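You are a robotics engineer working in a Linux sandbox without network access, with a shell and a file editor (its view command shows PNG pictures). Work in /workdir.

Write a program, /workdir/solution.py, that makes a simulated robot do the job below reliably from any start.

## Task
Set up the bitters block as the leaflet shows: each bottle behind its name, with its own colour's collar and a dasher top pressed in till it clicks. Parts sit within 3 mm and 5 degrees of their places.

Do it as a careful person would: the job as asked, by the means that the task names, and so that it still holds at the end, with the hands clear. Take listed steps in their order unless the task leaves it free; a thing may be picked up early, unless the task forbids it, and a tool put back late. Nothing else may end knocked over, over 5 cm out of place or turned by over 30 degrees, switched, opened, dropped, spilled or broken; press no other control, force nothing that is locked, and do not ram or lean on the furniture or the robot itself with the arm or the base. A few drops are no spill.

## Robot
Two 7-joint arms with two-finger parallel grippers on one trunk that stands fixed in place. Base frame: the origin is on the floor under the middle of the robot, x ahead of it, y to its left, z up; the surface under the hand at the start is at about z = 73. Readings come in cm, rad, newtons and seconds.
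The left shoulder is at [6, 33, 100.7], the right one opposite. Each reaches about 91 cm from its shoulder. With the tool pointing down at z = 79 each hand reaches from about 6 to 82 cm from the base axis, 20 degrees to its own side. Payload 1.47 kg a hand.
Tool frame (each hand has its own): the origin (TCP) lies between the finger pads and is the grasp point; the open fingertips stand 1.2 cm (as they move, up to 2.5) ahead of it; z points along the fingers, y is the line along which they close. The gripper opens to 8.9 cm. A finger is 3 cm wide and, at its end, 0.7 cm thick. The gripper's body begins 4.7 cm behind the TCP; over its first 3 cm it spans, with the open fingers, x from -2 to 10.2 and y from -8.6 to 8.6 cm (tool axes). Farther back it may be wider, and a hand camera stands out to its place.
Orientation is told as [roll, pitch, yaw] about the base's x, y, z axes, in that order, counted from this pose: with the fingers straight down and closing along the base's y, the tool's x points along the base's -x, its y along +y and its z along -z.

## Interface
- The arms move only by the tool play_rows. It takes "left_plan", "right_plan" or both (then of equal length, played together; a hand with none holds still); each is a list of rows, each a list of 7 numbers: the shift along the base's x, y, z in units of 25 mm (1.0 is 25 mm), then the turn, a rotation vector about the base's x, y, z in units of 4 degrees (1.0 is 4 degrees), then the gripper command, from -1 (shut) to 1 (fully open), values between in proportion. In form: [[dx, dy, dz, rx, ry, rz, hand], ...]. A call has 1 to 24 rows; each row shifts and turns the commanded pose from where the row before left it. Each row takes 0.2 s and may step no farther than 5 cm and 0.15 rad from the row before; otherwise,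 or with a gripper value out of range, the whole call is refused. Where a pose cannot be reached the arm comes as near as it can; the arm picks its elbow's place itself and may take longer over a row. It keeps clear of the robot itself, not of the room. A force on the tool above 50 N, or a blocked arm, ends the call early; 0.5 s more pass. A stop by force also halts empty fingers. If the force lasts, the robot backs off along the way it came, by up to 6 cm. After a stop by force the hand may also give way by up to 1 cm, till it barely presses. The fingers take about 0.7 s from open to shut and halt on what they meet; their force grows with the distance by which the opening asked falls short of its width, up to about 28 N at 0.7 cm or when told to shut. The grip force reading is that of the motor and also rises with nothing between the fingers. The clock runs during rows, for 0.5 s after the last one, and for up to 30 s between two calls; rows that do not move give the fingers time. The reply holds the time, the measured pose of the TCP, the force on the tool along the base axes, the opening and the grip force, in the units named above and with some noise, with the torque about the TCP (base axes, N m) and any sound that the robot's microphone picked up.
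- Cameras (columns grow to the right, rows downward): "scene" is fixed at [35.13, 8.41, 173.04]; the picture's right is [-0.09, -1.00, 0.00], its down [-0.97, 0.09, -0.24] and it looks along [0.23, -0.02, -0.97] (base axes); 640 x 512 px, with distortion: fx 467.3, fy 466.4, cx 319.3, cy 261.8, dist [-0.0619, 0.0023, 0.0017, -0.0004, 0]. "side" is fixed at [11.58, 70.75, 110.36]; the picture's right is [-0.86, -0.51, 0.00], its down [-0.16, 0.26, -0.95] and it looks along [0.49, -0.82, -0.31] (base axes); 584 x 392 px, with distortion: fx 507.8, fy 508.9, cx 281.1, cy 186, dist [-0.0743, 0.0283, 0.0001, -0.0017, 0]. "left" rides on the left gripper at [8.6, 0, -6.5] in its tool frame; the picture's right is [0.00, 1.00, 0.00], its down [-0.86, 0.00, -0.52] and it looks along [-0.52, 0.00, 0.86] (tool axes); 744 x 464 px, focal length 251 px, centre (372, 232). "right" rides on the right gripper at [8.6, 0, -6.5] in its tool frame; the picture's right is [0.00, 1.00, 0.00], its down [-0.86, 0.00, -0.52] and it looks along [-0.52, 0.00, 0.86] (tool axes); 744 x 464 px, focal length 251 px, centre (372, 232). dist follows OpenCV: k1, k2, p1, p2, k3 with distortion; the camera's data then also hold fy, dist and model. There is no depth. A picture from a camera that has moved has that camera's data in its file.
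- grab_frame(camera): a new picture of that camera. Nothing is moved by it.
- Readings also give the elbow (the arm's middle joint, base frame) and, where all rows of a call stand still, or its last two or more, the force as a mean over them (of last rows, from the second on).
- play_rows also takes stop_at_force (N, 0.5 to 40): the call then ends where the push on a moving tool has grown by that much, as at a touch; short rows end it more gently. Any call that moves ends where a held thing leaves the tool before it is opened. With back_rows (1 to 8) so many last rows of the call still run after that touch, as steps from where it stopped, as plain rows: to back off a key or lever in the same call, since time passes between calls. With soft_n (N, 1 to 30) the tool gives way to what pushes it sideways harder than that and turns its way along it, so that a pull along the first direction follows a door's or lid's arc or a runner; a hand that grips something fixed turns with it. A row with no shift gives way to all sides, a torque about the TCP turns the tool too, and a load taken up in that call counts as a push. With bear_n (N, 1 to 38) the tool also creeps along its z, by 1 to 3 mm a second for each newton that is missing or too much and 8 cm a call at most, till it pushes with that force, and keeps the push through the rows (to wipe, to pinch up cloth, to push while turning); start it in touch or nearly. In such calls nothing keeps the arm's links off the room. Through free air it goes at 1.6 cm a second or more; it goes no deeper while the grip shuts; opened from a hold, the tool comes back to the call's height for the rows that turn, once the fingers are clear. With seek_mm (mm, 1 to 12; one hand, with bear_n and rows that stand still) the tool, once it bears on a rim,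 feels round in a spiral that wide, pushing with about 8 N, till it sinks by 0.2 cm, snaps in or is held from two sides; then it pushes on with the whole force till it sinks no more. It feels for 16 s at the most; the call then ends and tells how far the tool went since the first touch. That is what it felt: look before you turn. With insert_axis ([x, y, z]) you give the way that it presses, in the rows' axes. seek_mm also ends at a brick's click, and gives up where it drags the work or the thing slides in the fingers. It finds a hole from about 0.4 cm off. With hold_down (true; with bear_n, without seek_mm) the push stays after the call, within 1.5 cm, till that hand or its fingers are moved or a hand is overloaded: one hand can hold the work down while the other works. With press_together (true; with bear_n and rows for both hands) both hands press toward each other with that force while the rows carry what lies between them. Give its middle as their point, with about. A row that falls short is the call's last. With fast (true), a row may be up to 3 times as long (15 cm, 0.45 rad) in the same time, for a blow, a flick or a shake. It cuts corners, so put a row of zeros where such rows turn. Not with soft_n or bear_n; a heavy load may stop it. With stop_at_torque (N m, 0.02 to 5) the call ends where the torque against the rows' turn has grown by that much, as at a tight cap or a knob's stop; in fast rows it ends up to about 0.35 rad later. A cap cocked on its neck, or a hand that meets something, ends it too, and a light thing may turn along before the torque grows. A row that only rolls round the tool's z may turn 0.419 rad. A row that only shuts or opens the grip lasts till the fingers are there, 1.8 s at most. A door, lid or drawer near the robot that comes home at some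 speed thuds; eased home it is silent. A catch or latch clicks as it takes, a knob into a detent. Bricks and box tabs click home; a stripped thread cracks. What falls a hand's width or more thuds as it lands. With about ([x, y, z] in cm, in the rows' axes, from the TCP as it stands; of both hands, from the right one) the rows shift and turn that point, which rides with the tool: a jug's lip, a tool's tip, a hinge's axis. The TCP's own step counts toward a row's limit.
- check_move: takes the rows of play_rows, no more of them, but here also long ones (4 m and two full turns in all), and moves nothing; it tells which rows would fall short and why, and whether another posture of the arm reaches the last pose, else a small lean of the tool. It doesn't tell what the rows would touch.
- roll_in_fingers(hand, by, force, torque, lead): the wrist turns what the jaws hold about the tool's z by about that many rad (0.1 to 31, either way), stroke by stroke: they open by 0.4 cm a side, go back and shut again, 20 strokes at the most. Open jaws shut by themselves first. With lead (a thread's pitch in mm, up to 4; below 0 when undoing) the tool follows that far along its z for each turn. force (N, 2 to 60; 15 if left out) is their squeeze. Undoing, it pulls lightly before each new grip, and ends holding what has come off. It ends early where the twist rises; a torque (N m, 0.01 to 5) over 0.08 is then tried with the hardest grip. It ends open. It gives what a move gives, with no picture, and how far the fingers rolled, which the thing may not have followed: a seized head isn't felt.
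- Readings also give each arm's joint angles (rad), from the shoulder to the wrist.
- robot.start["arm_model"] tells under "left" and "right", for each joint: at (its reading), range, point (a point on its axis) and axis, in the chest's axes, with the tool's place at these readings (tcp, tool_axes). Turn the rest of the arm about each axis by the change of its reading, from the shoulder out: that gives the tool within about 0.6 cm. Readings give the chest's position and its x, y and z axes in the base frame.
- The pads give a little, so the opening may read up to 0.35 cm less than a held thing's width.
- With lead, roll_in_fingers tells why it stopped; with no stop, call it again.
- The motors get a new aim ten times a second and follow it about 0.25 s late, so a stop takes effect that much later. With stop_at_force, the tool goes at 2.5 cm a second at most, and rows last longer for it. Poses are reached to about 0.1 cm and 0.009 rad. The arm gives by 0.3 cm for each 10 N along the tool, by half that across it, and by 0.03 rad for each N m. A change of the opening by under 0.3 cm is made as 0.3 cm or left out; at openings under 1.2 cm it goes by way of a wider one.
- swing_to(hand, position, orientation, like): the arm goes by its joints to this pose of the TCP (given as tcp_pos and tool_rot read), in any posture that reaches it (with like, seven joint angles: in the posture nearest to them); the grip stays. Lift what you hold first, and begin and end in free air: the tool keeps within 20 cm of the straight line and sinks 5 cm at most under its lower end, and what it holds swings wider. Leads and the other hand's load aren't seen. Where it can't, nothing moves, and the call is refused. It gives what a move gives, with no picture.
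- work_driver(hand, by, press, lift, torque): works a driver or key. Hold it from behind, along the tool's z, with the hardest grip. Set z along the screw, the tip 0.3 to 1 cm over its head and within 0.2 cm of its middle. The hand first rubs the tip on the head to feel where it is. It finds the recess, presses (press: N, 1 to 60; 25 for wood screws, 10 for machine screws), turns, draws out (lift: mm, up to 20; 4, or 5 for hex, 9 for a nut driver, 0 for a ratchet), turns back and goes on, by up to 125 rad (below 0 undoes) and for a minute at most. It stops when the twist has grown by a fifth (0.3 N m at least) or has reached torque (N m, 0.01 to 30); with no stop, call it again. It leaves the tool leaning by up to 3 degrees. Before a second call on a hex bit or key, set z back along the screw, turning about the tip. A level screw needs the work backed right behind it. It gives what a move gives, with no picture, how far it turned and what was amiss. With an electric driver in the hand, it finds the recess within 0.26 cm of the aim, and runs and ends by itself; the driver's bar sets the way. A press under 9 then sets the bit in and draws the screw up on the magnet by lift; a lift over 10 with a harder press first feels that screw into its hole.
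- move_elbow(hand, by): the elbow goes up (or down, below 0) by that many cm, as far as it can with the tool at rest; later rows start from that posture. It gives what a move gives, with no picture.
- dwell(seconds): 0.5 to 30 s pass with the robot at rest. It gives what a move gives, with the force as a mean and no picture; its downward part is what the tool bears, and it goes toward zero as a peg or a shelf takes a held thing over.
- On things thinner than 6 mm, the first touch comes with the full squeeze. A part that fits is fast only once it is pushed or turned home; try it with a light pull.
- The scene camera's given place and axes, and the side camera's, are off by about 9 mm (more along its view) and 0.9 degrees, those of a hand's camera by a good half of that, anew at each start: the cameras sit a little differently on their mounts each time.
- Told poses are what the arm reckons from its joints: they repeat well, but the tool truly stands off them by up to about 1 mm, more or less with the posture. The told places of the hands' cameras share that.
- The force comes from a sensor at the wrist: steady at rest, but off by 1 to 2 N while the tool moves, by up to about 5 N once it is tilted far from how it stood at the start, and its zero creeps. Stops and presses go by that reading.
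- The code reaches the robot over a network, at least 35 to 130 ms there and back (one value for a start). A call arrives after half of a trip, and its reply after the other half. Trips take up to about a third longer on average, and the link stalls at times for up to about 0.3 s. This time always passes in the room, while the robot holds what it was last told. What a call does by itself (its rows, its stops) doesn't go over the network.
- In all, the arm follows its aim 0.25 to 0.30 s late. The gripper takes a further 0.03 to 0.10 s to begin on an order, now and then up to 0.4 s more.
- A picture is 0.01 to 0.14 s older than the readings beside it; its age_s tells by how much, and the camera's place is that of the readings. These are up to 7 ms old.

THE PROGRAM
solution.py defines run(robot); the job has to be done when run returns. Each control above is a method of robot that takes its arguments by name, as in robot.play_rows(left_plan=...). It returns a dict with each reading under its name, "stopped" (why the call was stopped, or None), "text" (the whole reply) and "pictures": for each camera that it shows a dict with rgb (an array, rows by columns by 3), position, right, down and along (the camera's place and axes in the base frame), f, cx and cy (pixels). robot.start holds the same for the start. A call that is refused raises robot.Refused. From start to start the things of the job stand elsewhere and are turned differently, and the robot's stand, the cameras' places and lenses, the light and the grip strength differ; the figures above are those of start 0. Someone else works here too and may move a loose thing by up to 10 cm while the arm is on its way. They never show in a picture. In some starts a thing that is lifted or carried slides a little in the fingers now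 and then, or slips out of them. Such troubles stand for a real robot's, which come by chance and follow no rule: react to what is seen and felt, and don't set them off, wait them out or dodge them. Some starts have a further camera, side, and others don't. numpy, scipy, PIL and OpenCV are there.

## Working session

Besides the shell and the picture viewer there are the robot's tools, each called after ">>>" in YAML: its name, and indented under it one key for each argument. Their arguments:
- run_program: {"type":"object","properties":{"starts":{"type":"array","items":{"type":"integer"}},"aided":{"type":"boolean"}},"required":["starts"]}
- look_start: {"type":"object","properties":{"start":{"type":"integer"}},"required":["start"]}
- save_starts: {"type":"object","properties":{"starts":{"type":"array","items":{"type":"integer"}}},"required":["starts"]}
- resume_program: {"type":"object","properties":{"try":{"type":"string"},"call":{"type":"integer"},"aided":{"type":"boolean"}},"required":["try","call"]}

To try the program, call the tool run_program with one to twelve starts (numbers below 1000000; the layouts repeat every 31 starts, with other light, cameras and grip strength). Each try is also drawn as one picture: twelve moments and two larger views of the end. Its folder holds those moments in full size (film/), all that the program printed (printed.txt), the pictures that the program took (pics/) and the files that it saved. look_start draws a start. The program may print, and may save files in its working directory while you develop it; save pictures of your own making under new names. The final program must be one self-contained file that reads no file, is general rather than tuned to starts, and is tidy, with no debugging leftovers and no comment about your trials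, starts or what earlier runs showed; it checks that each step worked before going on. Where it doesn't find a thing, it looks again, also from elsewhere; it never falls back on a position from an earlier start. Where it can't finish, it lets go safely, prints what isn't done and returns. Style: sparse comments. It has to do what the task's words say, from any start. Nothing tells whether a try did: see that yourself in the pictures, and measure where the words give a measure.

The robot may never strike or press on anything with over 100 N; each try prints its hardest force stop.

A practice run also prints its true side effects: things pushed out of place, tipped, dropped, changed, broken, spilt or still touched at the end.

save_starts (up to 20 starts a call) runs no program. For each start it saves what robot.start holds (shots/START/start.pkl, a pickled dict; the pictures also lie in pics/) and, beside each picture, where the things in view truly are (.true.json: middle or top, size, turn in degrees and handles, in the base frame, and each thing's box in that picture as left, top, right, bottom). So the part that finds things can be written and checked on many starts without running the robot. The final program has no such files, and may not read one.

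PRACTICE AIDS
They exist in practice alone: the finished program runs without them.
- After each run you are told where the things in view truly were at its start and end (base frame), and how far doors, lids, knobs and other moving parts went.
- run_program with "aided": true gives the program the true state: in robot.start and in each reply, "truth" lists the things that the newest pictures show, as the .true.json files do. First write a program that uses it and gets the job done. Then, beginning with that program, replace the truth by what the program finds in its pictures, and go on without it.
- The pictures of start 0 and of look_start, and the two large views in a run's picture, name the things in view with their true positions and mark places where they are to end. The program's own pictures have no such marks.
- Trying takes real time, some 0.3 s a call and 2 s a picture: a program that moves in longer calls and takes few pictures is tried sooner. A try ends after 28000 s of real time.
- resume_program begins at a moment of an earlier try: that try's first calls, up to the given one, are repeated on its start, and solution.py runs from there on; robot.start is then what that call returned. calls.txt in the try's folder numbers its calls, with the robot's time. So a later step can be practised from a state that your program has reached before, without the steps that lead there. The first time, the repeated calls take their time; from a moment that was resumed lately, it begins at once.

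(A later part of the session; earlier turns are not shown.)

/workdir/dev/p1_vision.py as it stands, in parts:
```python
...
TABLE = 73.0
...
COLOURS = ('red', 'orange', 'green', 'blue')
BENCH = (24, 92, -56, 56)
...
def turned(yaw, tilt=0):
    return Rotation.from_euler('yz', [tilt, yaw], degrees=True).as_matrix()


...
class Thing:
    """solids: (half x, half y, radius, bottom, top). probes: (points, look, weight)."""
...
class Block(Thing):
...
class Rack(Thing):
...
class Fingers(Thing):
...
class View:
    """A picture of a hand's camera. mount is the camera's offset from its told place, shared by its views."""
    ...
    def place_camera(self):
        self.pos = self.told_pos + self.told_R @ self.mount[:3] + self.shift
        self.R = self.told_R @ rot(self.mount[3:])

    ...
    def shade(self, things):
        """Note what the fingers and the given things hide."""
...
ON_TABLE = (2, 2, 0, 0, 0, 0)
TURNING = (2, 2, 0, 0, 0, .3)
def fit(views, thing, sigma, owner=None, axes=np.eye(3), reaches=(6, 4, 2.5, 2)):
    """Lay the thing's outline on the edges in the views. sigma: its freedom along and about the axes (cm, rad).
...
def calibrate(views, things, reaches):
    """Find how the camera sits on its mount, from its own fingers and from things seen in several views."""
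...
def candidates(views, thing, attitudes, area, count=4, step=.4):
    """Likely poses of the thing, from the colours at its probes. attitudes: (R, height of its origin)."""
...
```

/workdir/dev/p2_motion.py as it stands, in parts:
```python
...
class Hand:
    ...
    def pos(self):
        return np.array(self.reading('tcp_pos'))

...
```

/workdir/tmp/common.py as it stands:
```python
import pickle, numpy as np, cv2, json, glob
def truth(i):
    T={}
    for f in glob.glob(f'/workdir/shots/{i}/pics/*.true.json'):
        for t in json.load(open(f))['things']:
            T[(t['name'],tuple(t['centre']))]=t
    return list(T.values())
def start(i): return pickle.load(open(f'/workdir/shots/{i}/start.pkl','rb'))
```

>>> run_program:
  starts: [2,4,9,18,20,23]
  aided: true

```text
start 2: the program ran to its end; ended at 55 s after 36 calls; force stops 0; side effects: none; picture: runs/009_start2/film.png
truly, at the start (base frame, cm): bitters block middle [66.6, -1.2, 75.0], turned -95.0 degrees; red dasher bottle middle [64.0, -25.3, 78.7], turned -111.0 degrees; red collar middle [48.1, 4.9, 73.6], turned -101.0 degrees; orange dasher bottle middle [71.9, 21.4, 78.7], turned -68.0 degrees; orange collar middle [50.0, 12.1, 73.6], turned -113.0 degrees; green dasher bottle middle [63.8, 21.8, 78.7], turned 122.0 degrees; green collar middle [57.5, 4.3, 73.6], turned 159.0 degrees; blue dasher bottle middle [80.2, -27.3, 78.7], turned 118.0 degrees; blue collar middle [49.7, 17.6, 73.6], turned -77.0 degrees; dasher top middle [48.3, -1.7, 75.7], turned -84.0 degrees; dasher top middle [48.8, -6.4, 75.7], turned -84.0 degrees; dasher top middle [49.4, -11.2, 75.7], turned -84.0 degrees; dasher top middle [49.9, -16.0, 75.7], turned -84.0 degrees; dasher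 drying rack middle [49.1, -8.8, 74.0], turned -84.0 degrees; tree arm middle [56.7, -38.3, 73.8], turned -88.0 degrees; tree arm middle [65.1, -38.3, 73.8], turned -93.0 degrees
truly, at the end (base frame, cm): bitters block middle [66.6, -1.2, 75.0], turned -95.0 degrees; red dasher bottle middle [64.0, -25.3, 78.7], turned -111.0 degrees; red collar middle [48.1, 4.9, 73.6], turned -101.0 degrees; orange dasher bottle middle [71.9, 21.4, 78.7], turned -68.0 degrees; orange collar middle [50.0, 12.1, 73.6], turned -113.0 degrees; green dasher bottle middle [63.8, 21.8, 78.7], turned 122.0 degrees; green collar middle [57.5, 4.3, 73.6], turned 159.0 degrees; blue dasher bottle middle [80.2, -27.3, 78.7], turned 118.0 degrees; blue collar middle [49.7, 17.6, 73.6], turned -77.0 degrees; dasher top middle [48.3, -1.7, 75.7], turned -84.0 degrees; dasher top middle [48.8, -6.4, 75.7], turned -84.0 degrees; dasher top middle [49.4, -11.2, 75.7], turned -84.0 degrees; dasher top middle [49.9, -16.0, 75.7], turned -84.0 degrees; tree arm middle [56.7, -38.3, 73.8], turned -88.0 degrees; tree arm middle [56.4, -54.2, 73.8], turned -91.0 degrees; tree arm middle [65.1, -38.3, 73.8], turned -93.0 degrees
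left [-0.02 -0.04  0.02] [ 8.67  0.05 -6.51] [ 8.69  0.05 -6.52] [ 1.51 -0.25 -1.32  1.98  0.02  1.26 -1.73] 0.28
left [0.04 0.02 0.  ] [ 8.61  0.08 -6.52] [ 8.61  0.06 -6.53] [ 1.18 -0.15 -0.78  2.22 -0.01  0.61 -0.21] 0.0
left [ 0.04 -0.08 -0.05] [ 8.64  0.07 -6.55] [ 8.68  0.04 -6.51] [ 1.17  0.31 -0.72  1.93  0.77  0.83 -1.38] 0.0
left [ 0.03  0.07 -0.01] [ 8.61 -0.03 -6.56] [ 8.58 -0.03 -6.55] [ 1.72  0.82 -1.32  1.78  0.54  1.03  0.98] 0.02
left [-0.04  0.01 -0.02] [ 8.56  0.03 -6.59] [ 8.57  0.02 -6.6 ] [ 1.7   0.45 -1.59  2.12  0.37  0.67  0.29] 0.0
left [ 0.01 -0.02  0.06] [ 8.59  0.04 -6.55] [ 8.55  0.03 -6.58] [ 2.31  0.72 -2.63  2.43  0.43  1.22 -0.53] 0.0
right [ 0.01 -0.02 -0.02] [ 8.71 -0.07 -6.54] [ 8.69 -0.07 -6.53] [ 1.32 -0.13 -1.19  1.98  0.14  1.27 -1.83] 0.28
right [-0.01 -0.04  0.06] [ 8.6  -0.05 -6.55] [ 8.59 -0.03 -6.54] [ 1.09 -0.15 -0.68  2.23  0.    0.6  -0.22] 0.0
right [-0.02 -0.01 -0.09] [ 8.68 -0.09 -6.53] [ 8.71 -0.1  -6.51] [ 1.1   0.3  -0.65  1.93  0.73  0.82 -1.37] 0.0
right [-0.03  0.08  0.02] [ 8.6   0.06 -6.56] [ 8.58  0.04 -6.56] [ 1.69  0.74 -1.25  1.79  0.43  0.99  1.06] 0.02
right [ 0.   -0.12  0.03] [ 8.55 -0.03 -6.59] [ 8.6   0.02 -6.58] [ 1.71  0.36 -1.58  2.13  0.23  0.64  0.38] 0.0
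right [-0.03  0.   -0.05] [ 8.56 -0.03 -6.57] [ 8.51  0.01 -6.57] [ 2.37  0.7  -2.68  2.44  0.39  1.2  -0.49] 0.0

start 4: the program ran to its end; ended at 55 s after 36 calls; force stops 0; side effects: none; picture: runs/009_start4/film.png
truly, at the start (base frame, cm): bitters block middle [71.7, 9.3, 75.0], turned -86.0 degrees; red dasher bottle middle [63.3, -12.3, 78.7], turned -161.0 degrees; red collar middle [61.2, 29.2, 73.6], turned -94.0 degrees; orange dasher bottle middle [71.3, 31.2, 78.7], turned -93.0 degrees; orange collar middle [53.3, 36.0, 73.6], turned -93.0 degrees; green dasher bottle middle [63.8, 36.6, 78.7], turned 9.0 degrees; green collar middle [61.3, 2.7, 73.6], turned -112.0 degrees; blue dasher bottle middle [61.7, -5.1, 78.7], turned 4.0 degrees; blue collar middle [49.7, 24.5, 73.6], turned -99.0 degrees; dasher top middle [54.1, 1.7, 75.7], turned -115.0 degrees; dasher top middle [52.0, -2.7, 75.7], turned -115.0 degrees; dasher top middle [50.0, -7.0, 75.7], turned -115.0 degrees; dasher top middle [47.9, -11.3, 75.7], turned -115.0 degrees; dasher drying rack middle [51.0, -4.8, 74.0], turned -115.0 degrees; tree arm middle [56.7, -28.3, 73.8], turned -88.0 degrees; tree arm middle [65.1, -28.3, 73.8], turned -93.0 degrees
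truly, at the end (base frame, cm): bitters block middle [71.7, 9.3, 75.0], turned -86.0 degrees; red dasher bottle middle [63.3, -12.3, 78.7], turned -161.0 degrees; red collar middle [61.2, 29.2, 73.6], turned -94.0 degrees; orange dasher bottle middle [71.3, 31.2, 78.7], turned -93.0 degrees; orange collar middle [53.3, 36.0, 73.6], turned -93.0 degrees; green dasher bottle middle [63.8, 36.6, 78.7], turned 9.0 degrees; green collar middle [61.3, 2.7, 73.6], turned -112.0 degrees; blue dasher bottle middle [61.7, -5.1, 78.7], turned 4.0 degrees; blue collar middle [49.7, 24.5, 73.6], turned -99.0 degrees; dasher top middle [54.1, 1.7, 75.7], turned -115.0 degrees; dasher top middle [52.0, -2.7, 75.7], turned -115.0 degrees; dasher top middle [50.0, -7.0, 75.7], turned -115.0 degrees; dasher top middle [47.9, -11.3, 75.7], turned -115.0 degrees; tree arm middle [56.4, -44.2, 73.8], turned -91.0 degrees; tree arm middle [56.7, -28.3, 73.8], turned -88.0 degrees; tree arm middle [65.6, -44.1, 73.8], turned -87.0 degrees
left [ 0.01 -0.08 -0.05] [ 8.68  0.06 -6.54] [ 8.68  0.06 -6.53] [ 1.28 -0.11 -1.16  1.97  0.16  1.28 -1.84] 0.28
left [0.02 0.03 0.01] [ 8.6   0.06 -6.58] [ 8.61  0.06 -6.56] [ 1.07 -0.14 -0.67  2.23  0.01  0.6  -0.22] 0.0
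left [ 0.04 -0.01  0.  ] [ 8.66  0.11 -6.55] [ 8.66  0.09 -6.52] [ 1.1   0.29 -0.64  1.93  0.73  0.82 -1.36] 0.0
left [ 0.05  0.03 -0.04] [ 8.58 -0.07 -6.58] [ 8.58 -0.05 -6.54] [ 1.69  0.75 -1.26  1.79  0.44  1.    1.04] 0.02
left [-0.08 -0.04 -0.01] [ 8.66 -0.04 -6.52] [ 8.61 -0.02 -6.55] [ 1.71  0.36 -1.58  2.13  0.23  0.64  0.39] 0.0
left [-0.04  0.01  0.08] [ 8.6   0.04 -6.56] [ 8.57  0.02 -6.6 ] [ 2.38  0.69 -2.68  2.44  0.38  1.2  -0.49] 0.0
right [ 0.02 -0.05 -0.01] [ 8.73 -0.05 -6.5 ] [ 8.71 -0.04 -6.52] [ 1.24 -0.11 -1.13  1.98  0.17  1.28 -1.85] 0.28
right [-0.03  0.01  0.07] [ 8.62 -0.09 -6.57] [ 8.62 -0.09 -6.57] [ 1.08 -0.15 -0.68  2.23  0.    0.6  -0.22] 0.0
right [ 0.    0.03 -0.04] [ 8.71 -0.09 -6.47] [ 8.72 -0.09 -6.47] [ 1.09  0.3  -0.63  1.93  0.73  0.82 -1.36] 0.0
right [ 0.03 -0.02  0.05] [ 8.56 -0.   -6.58] [ 8.59  0.01 -6.58] [ 1.69  0.73 -1.24  1.79  0.41  0.99  1.07] 0.02
right [-0.02 -0.04  0.  ] [ 8.57 -0.03 -6.58] [ 8.58  0.01 -6.56] [ 1.71  0.33 -1.57  2.13  0.19  0.64  0.41] 0.0
right [ 0.01  0.09 -0.04] [ 8.57 -0.02 -6.54] [ 8.53 -0.02 -6.56] [ 2.37  0.7  -2.67  2.44  0.39  1.2  -0.48] 0.0

start 9: the program ran to its end; ended at 57 s after 36 calls; force stops 0; side effects: none; picture: runs/009_start9/film.png
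truly, at the start (base frame, cm): bitters block middle [66.2, -1.9, 75.0], turned -96.0 degrees; red dasher bottle middle [50.8, -18.1, 78.7], turned -66.0 degrees; red collar middle [56.5, 10.1, 73.6], turned 170.0 degrees; orange dasher bottle middle [72.7, 22.4, 78.7], turned -55.0 degrees; orange collar middle [40.8, 19.8, 73.6], turned -100.0 degrees; green dasher bottle middle [64.2, 20.3, 78.7], turned -64.0 degrees; green collar middle [56.9, -8.2, 73.6], turned -99.0 degrees; blue dasher bottle middle [68.4, -27.2, 78.7], turned -38.0 degrees; blue collar middle [47.6, 15.9, 73.6], turned 136.0 degrees; dasher top middle [39.5, 7.4, 75.7], turned -75.0 degrees; dasher top middle [40.7, 2.7, 75.7], turned -75.0 degrees; dasher top middle [41.9, -1.9, 75.7], turned -75.0 degrees; dasher top middle [43.1, -6.6, 75.7], turned -75.0 degrees; dasher drying rack middle [41.3, 0.4, 74.0], turned -75.0 degrees; tree arm middle [51.7, -38.4, 73.8], turned -88.0 degrees; tree arm middle [60.1, -38.3, 73.8], turned -93.0 degrees
truly, at the end (base frame, cm): bitters block middle [66.2, -1.9, 75.0], turned -96.0 degrees; red dasher bottle middle [50.8, -18.1, 78.7], turned -66.0 degrees; red collar middle [56.5, 10.1, 73.6], turned 170.0 degrees; orange dasher bottle middle [72.7, 22.4, 78.7], turned -55.0 degrees; orange collar middle [40.8, 19.8, 73.6], turned -100.0 degrees; green dasher bottle middle [64.2, 20.3, 78.7], turned -64.0 degrees; green collar middle [56.9, -8.2, 73.6], turned -99.0 degrees; blue dasher bottle middle [68.4, -27.2, 78.7], turned -38.0 degrees; blue collar middle [47.6, 15.9, 73.6], turned 136.0 degrees; dasher top middle [39.5, 7.4, 75.7], turned -75.0 degrees; dasher top middle [40.7, 2.7, 75.7], turned -75.0 degrees; dasher top middle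 [41.9, -1.9, 75.7], turned -75.0 degrees; dasher top middle [43.1, -6.6, 75.7], turned -75.0 degrees; tree arm middle [51.7, -38.4, 73.8], turned -88.0 degrees; tree arm middle [51.4, -54.2, 73.8], turned -91.0 degrees; tree arm middle [60.1, -38.3, 73.8], turned -93.0 degrees
left [-0.05  0.02 -0.04] [ 8.72  0.05 -6.54] [ 8.71  0.04 -6.52] [ 0.47 -0.05 -0.39  1.97  0.24  1.29 -1.91] 0.28
left [ 0.06 -0.01  0.03] [ 8.66  0.1  -6.54] [ 8.65  0.1  -6.52] [ 0.5  -0.11 -0.11  2.23  0.14  0.6  -0.32] 0.0
left [ 0.03  0.01 -0.03] [ 8.67  0.09 -6.5 ] [ 8.67  0.07 -6.49] [ 0.53  0.24 -0.02  1.95  0.52  0.74 -1.23] 0.0
left [0.05 0.04 0.01] [ 8.59  0.   -6.53] [ 8.6   0.01 -6.55] [ 1.13  0.37 -0.5   1.8  -0.21  0.95  1.48] 0.02
left [-0.05 -0.03 -0.01] [ 8.6   0.   -6.56] [ 8.6  -0.01 -6.56] [ 0.85  0.02 -0.64  2.12 -0.37  0.67  0.81] 0.0
left [-0.05  0.06  0.  ] [ 8.58 -0.   -6.56] [ 8.53  0.01 -6.57] [ 0.72 -0.81 -0.65  2.42 -0.51  1.27  0.31] 0.0
right [-0.03  0.    0.04] [ 8.86 -0.08 -6.44] [ 8.87 -0.07 -6.44] [ 1.34 -0.15 -1.2   1.98  0.13  1.27 -1.81] 0.28
right [ 0.04 -0.07 -0.02] [ 8.81 -0.11 -6.43] [ 8.83 -0.11 -6.43] [ 1.1  -0.15 -0.7   2.23 -0.    0.59 -0.22] 0.0
right [0.01 0.06 0.02] [ 8.81 -0.06 -6.41] [ 8.86 -0.07 -6.36] [ 1.11  0.3  -0.66  1.93  0.74  0.83 -1.38] 0.0
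right [ 0.04 -0.03 -0.04] [ 8.76  0.03 -6.41] [ 8.77  0.04 -6.41] [ 1.7   0.76 -1.26  1.79  0.46  1.    1.03] 0.02
right [ 0.03 -0.02 -0.01] [ 8.78  0.   -6.45] [ 8.77  0.02 -6.46] [ 1.7   0.37 -1.57  2.12  0.26  0.65  0.37] 0.0
right [-0.12 -0.01 -0.06] [ 8.77 -0.03 -6.46] [ 8.72 -0.01 -6.44] [ 2.35  0.7  -2.66  2.44  0.39  1.21 -0.5 ] 0.0

start 18: the program ran to its end; ended at 55 s after 36 calls; force stops 0; side effects: none; picture: runs/009_start18/film.png
truly, at the start (base frame, cm): bitters block middle [68.1, 3.4, 75.0], turned -84.0 degrees; red dasher bottle middle [61.7, -19.2, 78.7], turned 99.0 degrees; red collar middle [47.6, 5.8, 73.6], turned -14.0 degrees; orange dasher bottle middle [78.1, 28.2, 78.7], turned -97.0 degrees; orange collar middle [57.2, 27.0, 73.6], turned -73.0 degrees; green dasher bottle middle [64.6, 26.9, 78.7], turned -75.0 degrees; green collar middle [53.1, 11.9, 73.6], turned -111.0 degrees; blue dasher bottle middle [69.3, -19.3, 78.7], turned -15.0 degrees; blue collar middle [47.3, 16.4, 73.6], turned -72.0 degrees; dasher top middle [56.4, -1.5, 74.4], turned -34.0 degrees; dasher top middle [52.0, -8.9, 75.7], turned -122.0 degrees; dasher top middle [49.5, -13.0, 75.7], turned -122.0 degrees; dasher top middle [47.0, -17.1, 75.7], turned -122.0 degrees; dasher drying rack middle [50.8, -11.0, 74.0], turned -122.0 degrees; tree arm middle [56.7, -33.3, 73.8], turned -88.0 degrees; tree arm middle [65.1, -33.3, 73.8], turned -93.0 degrees
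truly, at the end (base frame, cm): bitters block middle [68.1, 3.4, 75.0], turned -84.0 degrees; red dasher bottle middle [61.7, -19.2, 78.7], turned 99.0 degrees; red collar middle [47.6, 5.8, 73.6], turned -14.0 degrees; orange dasher bottle middle [78.1, 28.2, 78.7], turned -97.0 degrees; orange collar middle [57.2, 27.0, 73.6], turned -73.0 degrees; green dasher bottle middle [64.6, 26.9, 78.7], turned -75.0 degrees; green collar middle [53.1, 11.9, 73.6], turned -111.0 degrees; blue dasher bottle middle [69.3, -19.3, 78.7], turned -15.0 degrees; blue collar middle [47.3, 16.4, 73.6], turned -72.0 degrees; dasher top middle [56.4, -1.5, 74.4], turned -34.0 degrees; dasher top middle [52.0, -8.9, 75.7], turned -122.0 degrees; dasher top middle [49.5, -13.0, 75.7], turned -122.0 degrees; dasher top middle [47.0, -17.1, 75.7], turned -122.0 degrees; tree arm middle [56.7, -33.3, 73.8], turned -88.0 degrees; tree arm middle [56.4, -49.2, 73.8], turned -91.0 degrees; tree arm middle [65.1, -33.3, 73.8], turned -93.0 degrees
left [ 0.01  0.01 -0.02] [ 8.64 -0.02 -6.55] [ 8.64 -0.05 -6.51] [ 0.47 -0.05 -0.39  1.97  0.24  1.29 -1.91] 0.28
left [ 0.   -0.05 -0.13] [ 8.7  -0.04 -6.52] [ 8.69 -0.02 -6.5 ] [ 0.49 -0.11 -0.1   2.23  0.14  0.6  -0.32] 0.0
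left [0.04 0.02 0.09] [ 8.7  -0.04 -6.49] [ 8.69 -0.05 -6.48] [ 0.53  0.24 -0.02  1.95  0.52  0.74 -1.24] 0.0
left [-0.02  0.43 -0.19] [ 8.68  0.05 -6.47] [ 8.67  0.04 -6.47] [ 1.12  0.34 -0.5   1.85 -0.23  0.89  1.49] 0.02
left [ 0.   -0.38  0.1 ] [ 8.74  0.05 -6.47] [ 8.69 -0.02 -6.45] [ 0.85  0.04 -0.63  2.09 -0.38  0.71  0.83] 0.0
left [-0.03  0.01  0.01] [ 8.74  0.   -6.48] [ 8.72 -0.07 -6.5 ] [ 0.71 -0.81 -0.64  2.43 -0.51  1.26  0.31] 0.0
right [ 0.03 -0.07  0.01] [ 8.59  0.04 -6.52] [ 8.56  0.04 -6.55] [ 0.18 -0.04 -0.1   1.97  0.26  1.29 -1.92] 0.28
right [-0.03  0.09  0.04] [ 8.69  0.07 -6.52] [ 8.68  0.05 -6.5 ] [ 0.23 -0.11  0.15  2.22  0.19  0.61 -0.36] 0.0
right [ 0.02 -0.02 -0.04] [ 8.62  0.06 -6.55] [ 8.67  0.06 -6.5 ] [ 0.29  0.24  0.23  1.96  0.43  0.7  -1.18] 0.0
right [-0.05  0.04 -0.02] [ 8.71 -0.03 -6.48] [ 8.7  -0.03 -6.48] [ 0.84  0.33 -0.17  1.8  -0.35  0.97  1.57] 0.02
right [0.04 0.   0.04] [ 8.71  0.02 -6.48] [ 8.72  0.02 -6.49] [ 0.54  0.01 -0.33  2.12 -0.37  0.67  0.82] 0.0
right [-0.08  0.02 -0.05] [ 8.71  0.09 -6.55] [ 8.65  0.11 -6.56] [ 0.49 -0.71 -0.5   2.44 -0.35  1.19  0.17] 0.0

start 20: the program ran to its end; ended at 56 s after 36 calls; force stops 0; side effects: none; picture: runs/009_start20/film.png
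truly, at the start (base frame, cm): bitters block middle [63.1, -4.5, 75.0], turned -75.0 degrees; red dasher bottle middle [60.5, -26.4, 78.7], turned -72.0 degrees; red collar middle [43.6, -1.3, 73.6], turned -74.0 degrees; orange dasher bottle middle [66.5, 17.7, 78.7], turned -91.0 degrees; orange collar middle [49.6, 20.8, 73.6], turned -122.0 degrees; green dasher bottle middle [44.4, 9.9, 78.7], turned 100.0 degrees; green collar middle [49.5, -2.5, 73.6], turned -111.0 degrees; blue dasher bottle middle [67.2, -31.3, 78.7], turned -2.0 degrees; blue collar middle [50.8, 12.3, 73.6], turned -77.0 degrees; dasher top middle [46.4, -12.0, 75.7], turned -89.0 degrees; dasher top middle [46.5, -16.8, 75.7], turned -89.0 degrees; dasher top middle [46.5, -21.6, 75.7], turned -89.0 degrees; dasher top middle [46.6, -26.4, 75.7], turned -89.0 degrees; dasher drying rack middle [46.5, -19.2, 74.0], turned -89.0 degrees; tree arm middle [51.7, -43.4, 73.8], turned -88.0 degrees; tree arm middle [60.1, -43.3, 73.8], turned -93.0 degrees
truly, at the end (base frame, cm): bitters block middle [63.1, -4.5, 75.0], turned -75.0 degrees; red dasher bottle middle [60.5, -26.4, 78.7], turned -72.0 degrees; red collar middle [43.6, -1.3, 73.6], turned -74.0 degrees; orange dasher bottle middle [66.5, 17.7, 78.7], turned -91.0 degrees; orange collar middle [49.6, 20.8, 73.6], turned -122.0 degrees; green dasher bottle middle [44.4, 9.9, 78.7], turned 100.0 degrees; green collar middle [49.5, -2.5, 73.6], turned -111.0 degrees; blue dasher bottle middle [67.2, -31.3, 78.7], turned -2.0 degrees; blue collar middle [50.8, 12.3, 73.6], turned -77.0 degrees; dasher top middle [46.4, -12.0, 75.7], turned -89.0 degrees; dasher top middle [46.5, -16.8, 75.7], turned -89.0 degrees; dasher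 top middle [46.5, -21.6, 75.7], turned -89.0 degrees; dasher top middle [46.6, -26.4, 75.7], turned -89.0 degrees; tree arm middle [51.7, -43.4, 73.8], turned -88.0 degrees; dasher drying rack middle [46.5, -19.2, 74.0], turned -89.0 degrees; tree arm middle [60.1, -43.3, 73.8], turned -93.0 degrees
left [0.01 0.03 0.01] [ 8.71  0.07 -6.51] [ 8.67  0.07 -6.51] [ 0.32 -0.05 -0.24  1.97  0.26  1.29 -1.92] 0.28
left [-0.04  0.01 -0.03] [ 8.63  0.05 -6.55] [ 8.64  0.07 -6.56] [ 0.36 -0.11  0.03  2.22  0.17  0.61 -0.34] 0.0
left [ 0.   -0.01 -0.02] [ 8.66  0.07 -6.55] [ 8.64  0.08 -6.54] [ 0.41  0.24  0.12  1.96  0.47  0.72 -1.21] 0.0
left [-0.01  0.01  0.  ] [ 8.59 -0.02 -6.58] [ 8.59 -0.02 -6.57] [ 0.99  0.35 -0.34  1.8  -0.28  0.96  1.52] 0.02
left [-0.04  0.02 -0.02] [ 8.61 -0.   -6.53] [ 8.63 -0.04 -6.54] [ 0.7   0.02 -0.49  2.12 -0.37  0.66  0.81] 0.0
left [0.05 0.03 0.02] [ 8.59 -0.01 -6.56] [ 8.55 -0.02 -6.55] [ 0.6  -0.75 -0.58  2.43 -0.43  1.22  0.24] 0.0
right [-0.05 -0.01  0.02] [ 8.75 -0.05 -6.5 ] [ 8.74 -0.04 -6.51] [ 1.32 -0.14 -1.19  1.98  0.13  1.27 -1.82] 0.28
right [ 0.05 -0.03  0.03] [ 8.63 -0.08 -6.52] [ 8.64 -0.07 -6.51] [ 1.1  -0.15 -0.7   2.23  0.    0.6  -0.23] 0.0
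right [ 0.03  0.02 -0.07] [ 8.64 -0.06 -6.53] [ 8.63 -0.05 -6.54] [ 1.11  0.3  -0.66  1.93  0.73  0.83 -1.37] 0.0
right [ 0.04 -0.02  0.02] [ 8.58 -0.03 -6.54] [ 8.6   0.01 -6.51] [ 1.69  0.75 -1.26  1.78  0.45  1.01  1.04] 0.02
right [-0.04 -0.03 -0.02] [ 8.54 -0.04 -6.58] [ 8.57  0.01 -6.59] [ 1.72  0.38 -1.59  2.14  0.26  0.64  0.37] 0.0
right [ 0.03 -0.03 -0.05] [ 8.6  -0.02 -6.55] [ 8.56 -0.01 -6.56] [ 2.35  0.7  -2.66  2.43  0.39  1.2  -0.5 ] 0.0

start 23: the program ran to its end; ended at 57 s after 36 calls; force stops 0; side effects: none; picture: runs/009_start23/film.png
truly, at the start (base frame, cm): bitters block middle [72.1, 2.1, 75.0], turned -78.0 degrees; red dasher bottle middle [64.8, -21.1, 78.7], turned -127.0 degrees; red collar middle [60.4, 4.6, 73.6], turned -2.0 degrees; orange dasher bottle middle [73.4, 28.6, 78.7], turned -53.0 degrees; orange collar middle [41.9, 19.5, 73.6], turned -59.0 degrees; green dasher bottle middle [63.1, 27.2, 78.7], turned -32.0 degrees; green collar middle [51.4, 7.6, 73.6], turned -120.0 degrees; blue dasher bottle middle [75.7, -22.5, 78.7], turned -26.0 degrees; blue collar middle [55.7, 25.9, 73.6], turned -151.0 degrees; dasher top middle [54.3, -4.1, 75.7], turned -98.0 degrees; dasher top middle [53.5, -8.9, 75.7], turned -98.0 degrees; dasher top middle [52.8, -13.6, 75.7], turned -98.0 degrees; dasher top middle [52.1, -18.4, 75.7], turned -98.0 degrees; dasher drying rack middle [53.2, -11.2, 74.0], turned -98.0 degrees; tree arm middle [56.7, -33.3, 73.8], turned -88.0 degrees; tree arm middle [65.1, -33.3, 73.8], turned -93.0 degrees
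truly, at the end (base frame, cm): bitters block middle [72.1, 2.1, 75.0], turned -78.0 degrees; red dasher bottle middle [64.8, -21.1, 78.7], turned -127.0 degrees; red collar middle [60.4, 4.6, 73.6], turned -2.0 degrees; orange dasher bottle middle [73.4, 28.6, 78.7], turned -53.0 degrees; orange collar middle [41.9, 19.5, 73.6], turned -59.0 degrees; green dasher bottle middle [63.1, 27.2, 78.7], turned -32.0 degrees; green collar middle [51.4, 7.6, 73.6], turned -120.0 degrees; blue dasher bottle middle [75.7, -22.5, 78.7], turned -26.0 degrees; blue collar middle [55.7, 25.9, 73.6], turned -151.0 degrees; dasher top middle [54.3, -4.1, 75.7], turned -98.0 degrees; dasher top middle [53.5, -8.9, 75.7], turned -98.0 degrees; dasher top middle [52.8, -13.6, 75.7], turned -98.0 degrees; dasher top middle [52.1, -18.4, 75.7], turned -98.0 degrees; tree arm middle [56.7, -33.3, 73.8], turned -88.0 degrees; tree arm middle [56.4, -49.2, 73.8], turned -91.0 degrees; tree arm middle [65.1, -33.3, 73.8], turned -93.0 degrees
left [-0.05 -0.01 -0.02] [ 8.7   0.   -6.52] [ 8.71 -0.   -6.53] [ 1.61 -0.37 -1.36  1.98 -0.1   1.27 -1.63] 0.28
left [0.06 0.02 0.04] [ 8.65  0.05 -6.52] [ 8.65  0.06 -6.52] [ 1.24 -0.16 -0.83  2.22 -0.05  0.61 -0.19] 0.0
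left [ 0.03  0.03 -0.06] [ 8.72  0.08 -6.51] [ 8.69  0.03 -6.49] [ 1.22  0.33 -0.78  1.93  0.8   0.85 -1.4 ] 0.0
left [ 0.04 -0.05  0.04] [ 8.59  0.   -6.55] [ 8.61  0.02 -6.56] [ 1.73  0.87 -1.36  1.77  0.6   1.06  0.95] 0.02
left [ 0.01  0.12 -0.01] [ 8.57  0.02 -6.56] [ 8.62 -0.04 -6.53] [ 1.69  0.52 -1.61  2.12  0.48  0.69  0.21] 0.0
left [-0.02 -0.06  0.08] [ 8.57  0.   -6.49] [ 8.55  0.02 -6.55] [ 2.26  0.73 -2.6   2.43  0.46  1.24 -0.55] 0.0
right [-0.06 -0.05  0.03] [ 8.7  -0.02 -6.51] [ 8.66 -0.05 -6.52] [ 1.32 -0.14 -1.18  1.98  0.13  1.26 -1.82] 0.28
right [ 0.08  0.   -0.03] [ 8.59  0.05 -6.57] [ 8.62 -0.01 -6.53] [ 1.1  -0.14 -0.7   2.23  0.01  0.6  -0.23] 0.0
right [-0.06  0.06 -0.02] [ 8.64 -0.08 -6.5 ] [ 8.67 -0.09 -6.47] [ 1.11  0.3  -0.66  1.93  0.74  0.82 -1.38] 0.0
right [-0.01 -0.04  0.03] [ 8.59  0.   -6.56] [ 8.59 -0.01 -6.55] [ 1.69  0.74 -1.25  1.78  0.44  1.    1.04] 0.02
right [ 0.02 -0.01 -0.09] [ 8.6   0.03 -6.56] [ 8.62  0.06 -6.55] [ 1.7   0.35 -1.57  2.12  0.22  0.65  0.4 ] 0.0
right [-0.07 -0.06  0.03] [ 8.59 -0.04 -6.54] [ 8.55  0.   -6.55] [ 2.36  0.71 -2.67  2.44  0.4   1.2  -0.5 ] 0.0
```

```bash
cd /workdir; ls runs; cat runs/*_start9/printed.txt; tail -3 runs/*_start2/printed.txt
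```

```text
003_start4
004_start0
005_start0
006_start0
007_start0
008_start0
009_start18
009_start2
009_start20
009_start23
009_start4
009_start9
left [-0.05  0.02 -0.04] [ 8.72  0.05 -6.54] [ 8.71  0.04 -6.52] [ 0.47 -0.05 -0.39  1.97  0.24  1.29 -1.91] 0.28
left [ 0.06 -0.01  0.03] [ 8.66  0.1  -6.54] [ 8.65  0.1  -6.52] [ 0.5  -0.11 -0.11  2.23  0.14  0.6  -0.32] 0.0
left [ 0.03  0.01 -0.03] [ 8.67  0.09 -6.5 ] [ 8.67  0.07 -6.49] [ 0.53  0.24 -0.02  1.95  0.52  0.74 -1.23] 0.0
left [0.05 0.04 0.01] [ 8.59  0.   -6.53] [ 8.6   0.01 -6.55] [ 1.13  0.37 -0.5   1.8  -0.21  0.95  1.48] 0.02
left [-0.05 -0.03 -0.01] [ 8.6   0.   -6.56] [ 8.6  -0.01 -6.56] [ 0.85  0.02 -0.64  2.12 -0.37  0.67  0.81] 0.0
left [-0.05  0.06  0.  ] [ 8.58 -0.   -6.56] [ 8.53  0.01 -6.57] [ 0.72 -0.81 -0.65  2.42 -0.51  1.27  0.31] 0.0
right [-0.03  0.    0.04] [ 8.86 -0.08 -6.44] [ 8.87 -0.07 -6.44] [ 1.34 -0.15 -1.2   1.98  0.13  1.27 -1.81] 0.28
right [ 0.04 -0.07 -0.02] [ 8.81 -0.11 -6.43] [ 8.83 -0.11 -6.43] [ 1.1  -0.15 -0.7   2.23 -0.    0.59 -0.22] 0.0
right [0.01 0.06 0.02] [ 8.81 -0.06 -6.41] [ 8.86 -0.07 -6.36] [ 1.11  0.3  -0.66  1.93  0.74  0.83 -1.38] 0.0
right [ 0.04 -0.03 -0.04] [ 8.76  0.03 -6.41] [ 8.77  0.04 -6.41] [ 1.7   0.76 -1.26  1.79  0.46  1.    1.03] 0.02
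right [ 0.03 -0.02 -0.01] [ 8.78  0.   -6.45] [ 8.77  0.02 -6.46] [ 1.7   0.37 -1.57  2.12  0.26  0.65  0.37] 0.0
right [-0.12 -0.01 -0.06] [ 8.77 -0.03 -6.46] [ 8.72 -0.01 -6.44] [ 2.35  0.7  -2.66  2.44  0.39  1.21 -0.5 ] 0.0
right [-0.03  0.08  0.02] [ 8.6   0.06 -6.56] [ 8.58  0.04 -6.56] [ 1.69  0.74 -1.25  1.79  0.43  0.99  1.06] 0.02
right [ 0.   -0.12  0.03] [ 8.55 -0.03 -6.59] [ 8.6   0.02 -6.58] [ 1.71  0.36 -1.58  2.13  0.23  0.64  0.38] 0.0
right [-0.03  0.   -0.05] [ 8.56 -0.03 -6.57] [ 8.51  0.01 -6.57] [ 2.37  0.7  -2.68  2.44  0.39  1.2  -0.49] 0.0
```

```bash
cd /workdir; cat > tmp/cal.py <<'E'
import sys; sys.path.insert(0,'/workdir/dev')
import p1_vision as V; from p1_vision import *; import pickle,time,glob
from common import truth
np.set_printoptions(precision=2,suppress=True,linewidth=200,legacy='1.25',floatmode='fixed')
for d in sorted(glob.glob('/workdir/runs/009_*')):
    n=int(d.split('start')[1]); shots,_=pickle.load(open(d+'/shots.pkl','rb')); T={t['name']:t for t in truth(n)}
    for h in ('left','right'):
        t0=time.time(); m=np.zeros(6); S=[s for s in shots if s[0]==h]
        g=View(S[2][1],m,8.89).gain; W=[View(s[1],m,s[2],g) for s in S]
        calibrate(W[:3],[],(16,12,8,4,2)); 
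        for v in W: v.place_camera(); v.shade([])
        m1=m.copy()
        b=Block(); c=candidates(W[2:3],b,[(turned(y),TABLE) for y in range(-60,61,3)],BENCH,2)
        b,qb=max((fit(W[2:3],x,TURNING,b) for x in c),key=lambda r:r[1])
        r=Rack(); c=candidates(W[2:3],r,[(turned(y),TABLE) for y in range(-90,90,5)],BENCH,2,.8)
        r,qr=max((fit(W[2:3],x,TURNING,r,reaches=(8,6,4,2.5,2)) for x in c),key=lambda r:r[1])
        th=[b,r]; q=[qb,qr]; names=['bitters block','dasher drying rack']
        for K,nm in ((Collar,' collar'),(Bottle,' dasher bottle')):
            for col in COLOURS:
                k=K(col); c=candidates(W[1:4],k,[(np.eye(3),TABLE)],BENCH,3)
                if not c: print('miss',k); continue
                x,qq=max((fit(W[1:4],x,ON_TABLE,k) for x in c),key=lambda r:r[1]); th.append(x); q.append(qq); names.append(col+nm)
        t1=time.time()
        for v in W: v.shade(th)
        F=V.Fingers; V.Fingers=lambda v:Thing()
        calibrate(W,th,(5,3,2,2)); V.Fingers=F
        m2=m.copy(); fo=np.array([W[0].tool_R.T@(fit([v],Fingers(v),(.5,.5,.5,0,0,0),'fingers')[0].pos-v.tool_pos)*0+v.tool_R.T@(fit([v],Fingers(v),(.5,.5,.5,0,0,0),'fingers')[0].pos-v.tool_pos) for v in W])
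        E=np.array([t.pos[:2]-T[nm]['centre'][:2] for t,nm in zip(th,names)])
        print(n,h[0],'fing-BA',View.AXES@(m1-m2)[:3],'rot',np.degrees(m2[3:]),'finger off',np.median(fo,0),'sd',fo.std(0),'err mean',E.mean(0),'max',np.abs(E).max().round(2),'z',np.mean([t.pos[2]-73 for t in th]).round(2),'qmin %.2f'%min(q),'t %.1f %.1f'%(t1-t0,time.time()-t1))
E
cd tmp; python3 cal.py
```

```text
18 l fing-BA [-0.06 -0.15  0.10] rot [-0.02 -0.48  0.11] finger off [ 0.06  0.05 -0.10] sd [0.02 0.02 0.01] err mean [ 0.13 -0.03] max 0.15 z -0.0 qmin 0.68 t 1.6 0.9
18 r fing-BA [-0.09  0.06  0.02] rot [-0.24  0.08 -0.32] finger off [ 0.06  0.04 -0.26] sd [0.03 0.02 0.02] err mean [-0.28 -4.69] max 28.65 z -0.01 qmin 0.05 t 1.6 1.1
2 l fing-BA [-0.07 -0.07  0.10] rot [-0.03 -0.33  0.19] finger off [ 0.06 -0.00 -0.11] sd [0.03 0.02 0.01] err mean [-2.02  1.57] max 19.76 z -0.01 qmin 0.04 t 2.1 1.4
2 r fing-BA [-0.08  0.06  0.04] rot [-0.09  0.30 -0.39] finger off [ 0.05  0.01 -0.07] sd [0.02 0.02 0.03] err mean [-0.34 -0.31] max 4.06 z -0.01 qmin 0.12 t 2.1 1.3
20 l fing-BA [-0.13  0.09  0.13] rot [-0.31  0.45 -0.71] finger off [ 0.11  0.04 -0.17] sd [0.03 0.02 0.02] err mean [-0.68  1.72] max 17.87 z -0.0 qmin 0.03 t 2.4 0.8
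20 r fing-BA [-0.08 -0.00  0.18] rot [0.09 0.24 0.08] finger off [ 0.08  0.03 -0.18] sd [0.02 0.01 0.02] err mean [-0.11  0.05] max 0.15 z -0.01 qmin 0.61 t 1.6 0.9
23 l fing-BA [-0.13 -0.19  0.14] rot [-0.37 -0.85 -0.38] finger off [ 0.10  0.04 -0.20] sd [0.02 0.01 0.01] err mean [-0.71  0.53] max 6.42 z -0.0 qmin 0.05 t 1.7 1.6
23 r fing-BA [-0.08 -0.05  0.23] rot [ 0.20 -0.13  0.10] finger off [ 0.07  0.03 -0.21] sd [0.02 0.02 0.02] err mean [-0.59 -1.82] max 16.07 z -0.0 qmin 0.11 t 2.1 1.3
4 l fing-BA [-0.09  0.01  0.12] rot [-0.36  0.52  0.24] finger off [ 0.04  0.04 -0.16] sd [0.03 0.01 0.01] err mean [-0.17 -0.06] max 0.21 z 0.01 qmin 0.52 t 2.1 1.7
4 r fing-BA [-0.08 -0.01  0.14] rot [-0.25  0.08 -0.38] finger off [ 0.05  0.05 -0.17] sd [0.04 0.03 0.03] err mean [-1.93 -8.52] max 41.2 z 0.01 qmin 0.09 t 1.9 0.7
9 l fing-BA [-0.13  0.03  0.08] rot [-0.36  0.39 -0.31] finger off [ 0.07  0.03 -0.15] sd [0.01 0.01 0.01] err mean [-0.70  1.56] max 16.18 z 0.01 qmin 0.01 t 1.4 0.8
9 r fing-BA [0.05 0.01 0.22] rot [-0.31  0.18 -0.23] finger off [-0.08  0.05 -0.26] sd [0.02 0.02 0.01] err mean [-1.20 -2.07] max 21.27 z -0.0 qmin 0.06 t 1.7 0.9
```

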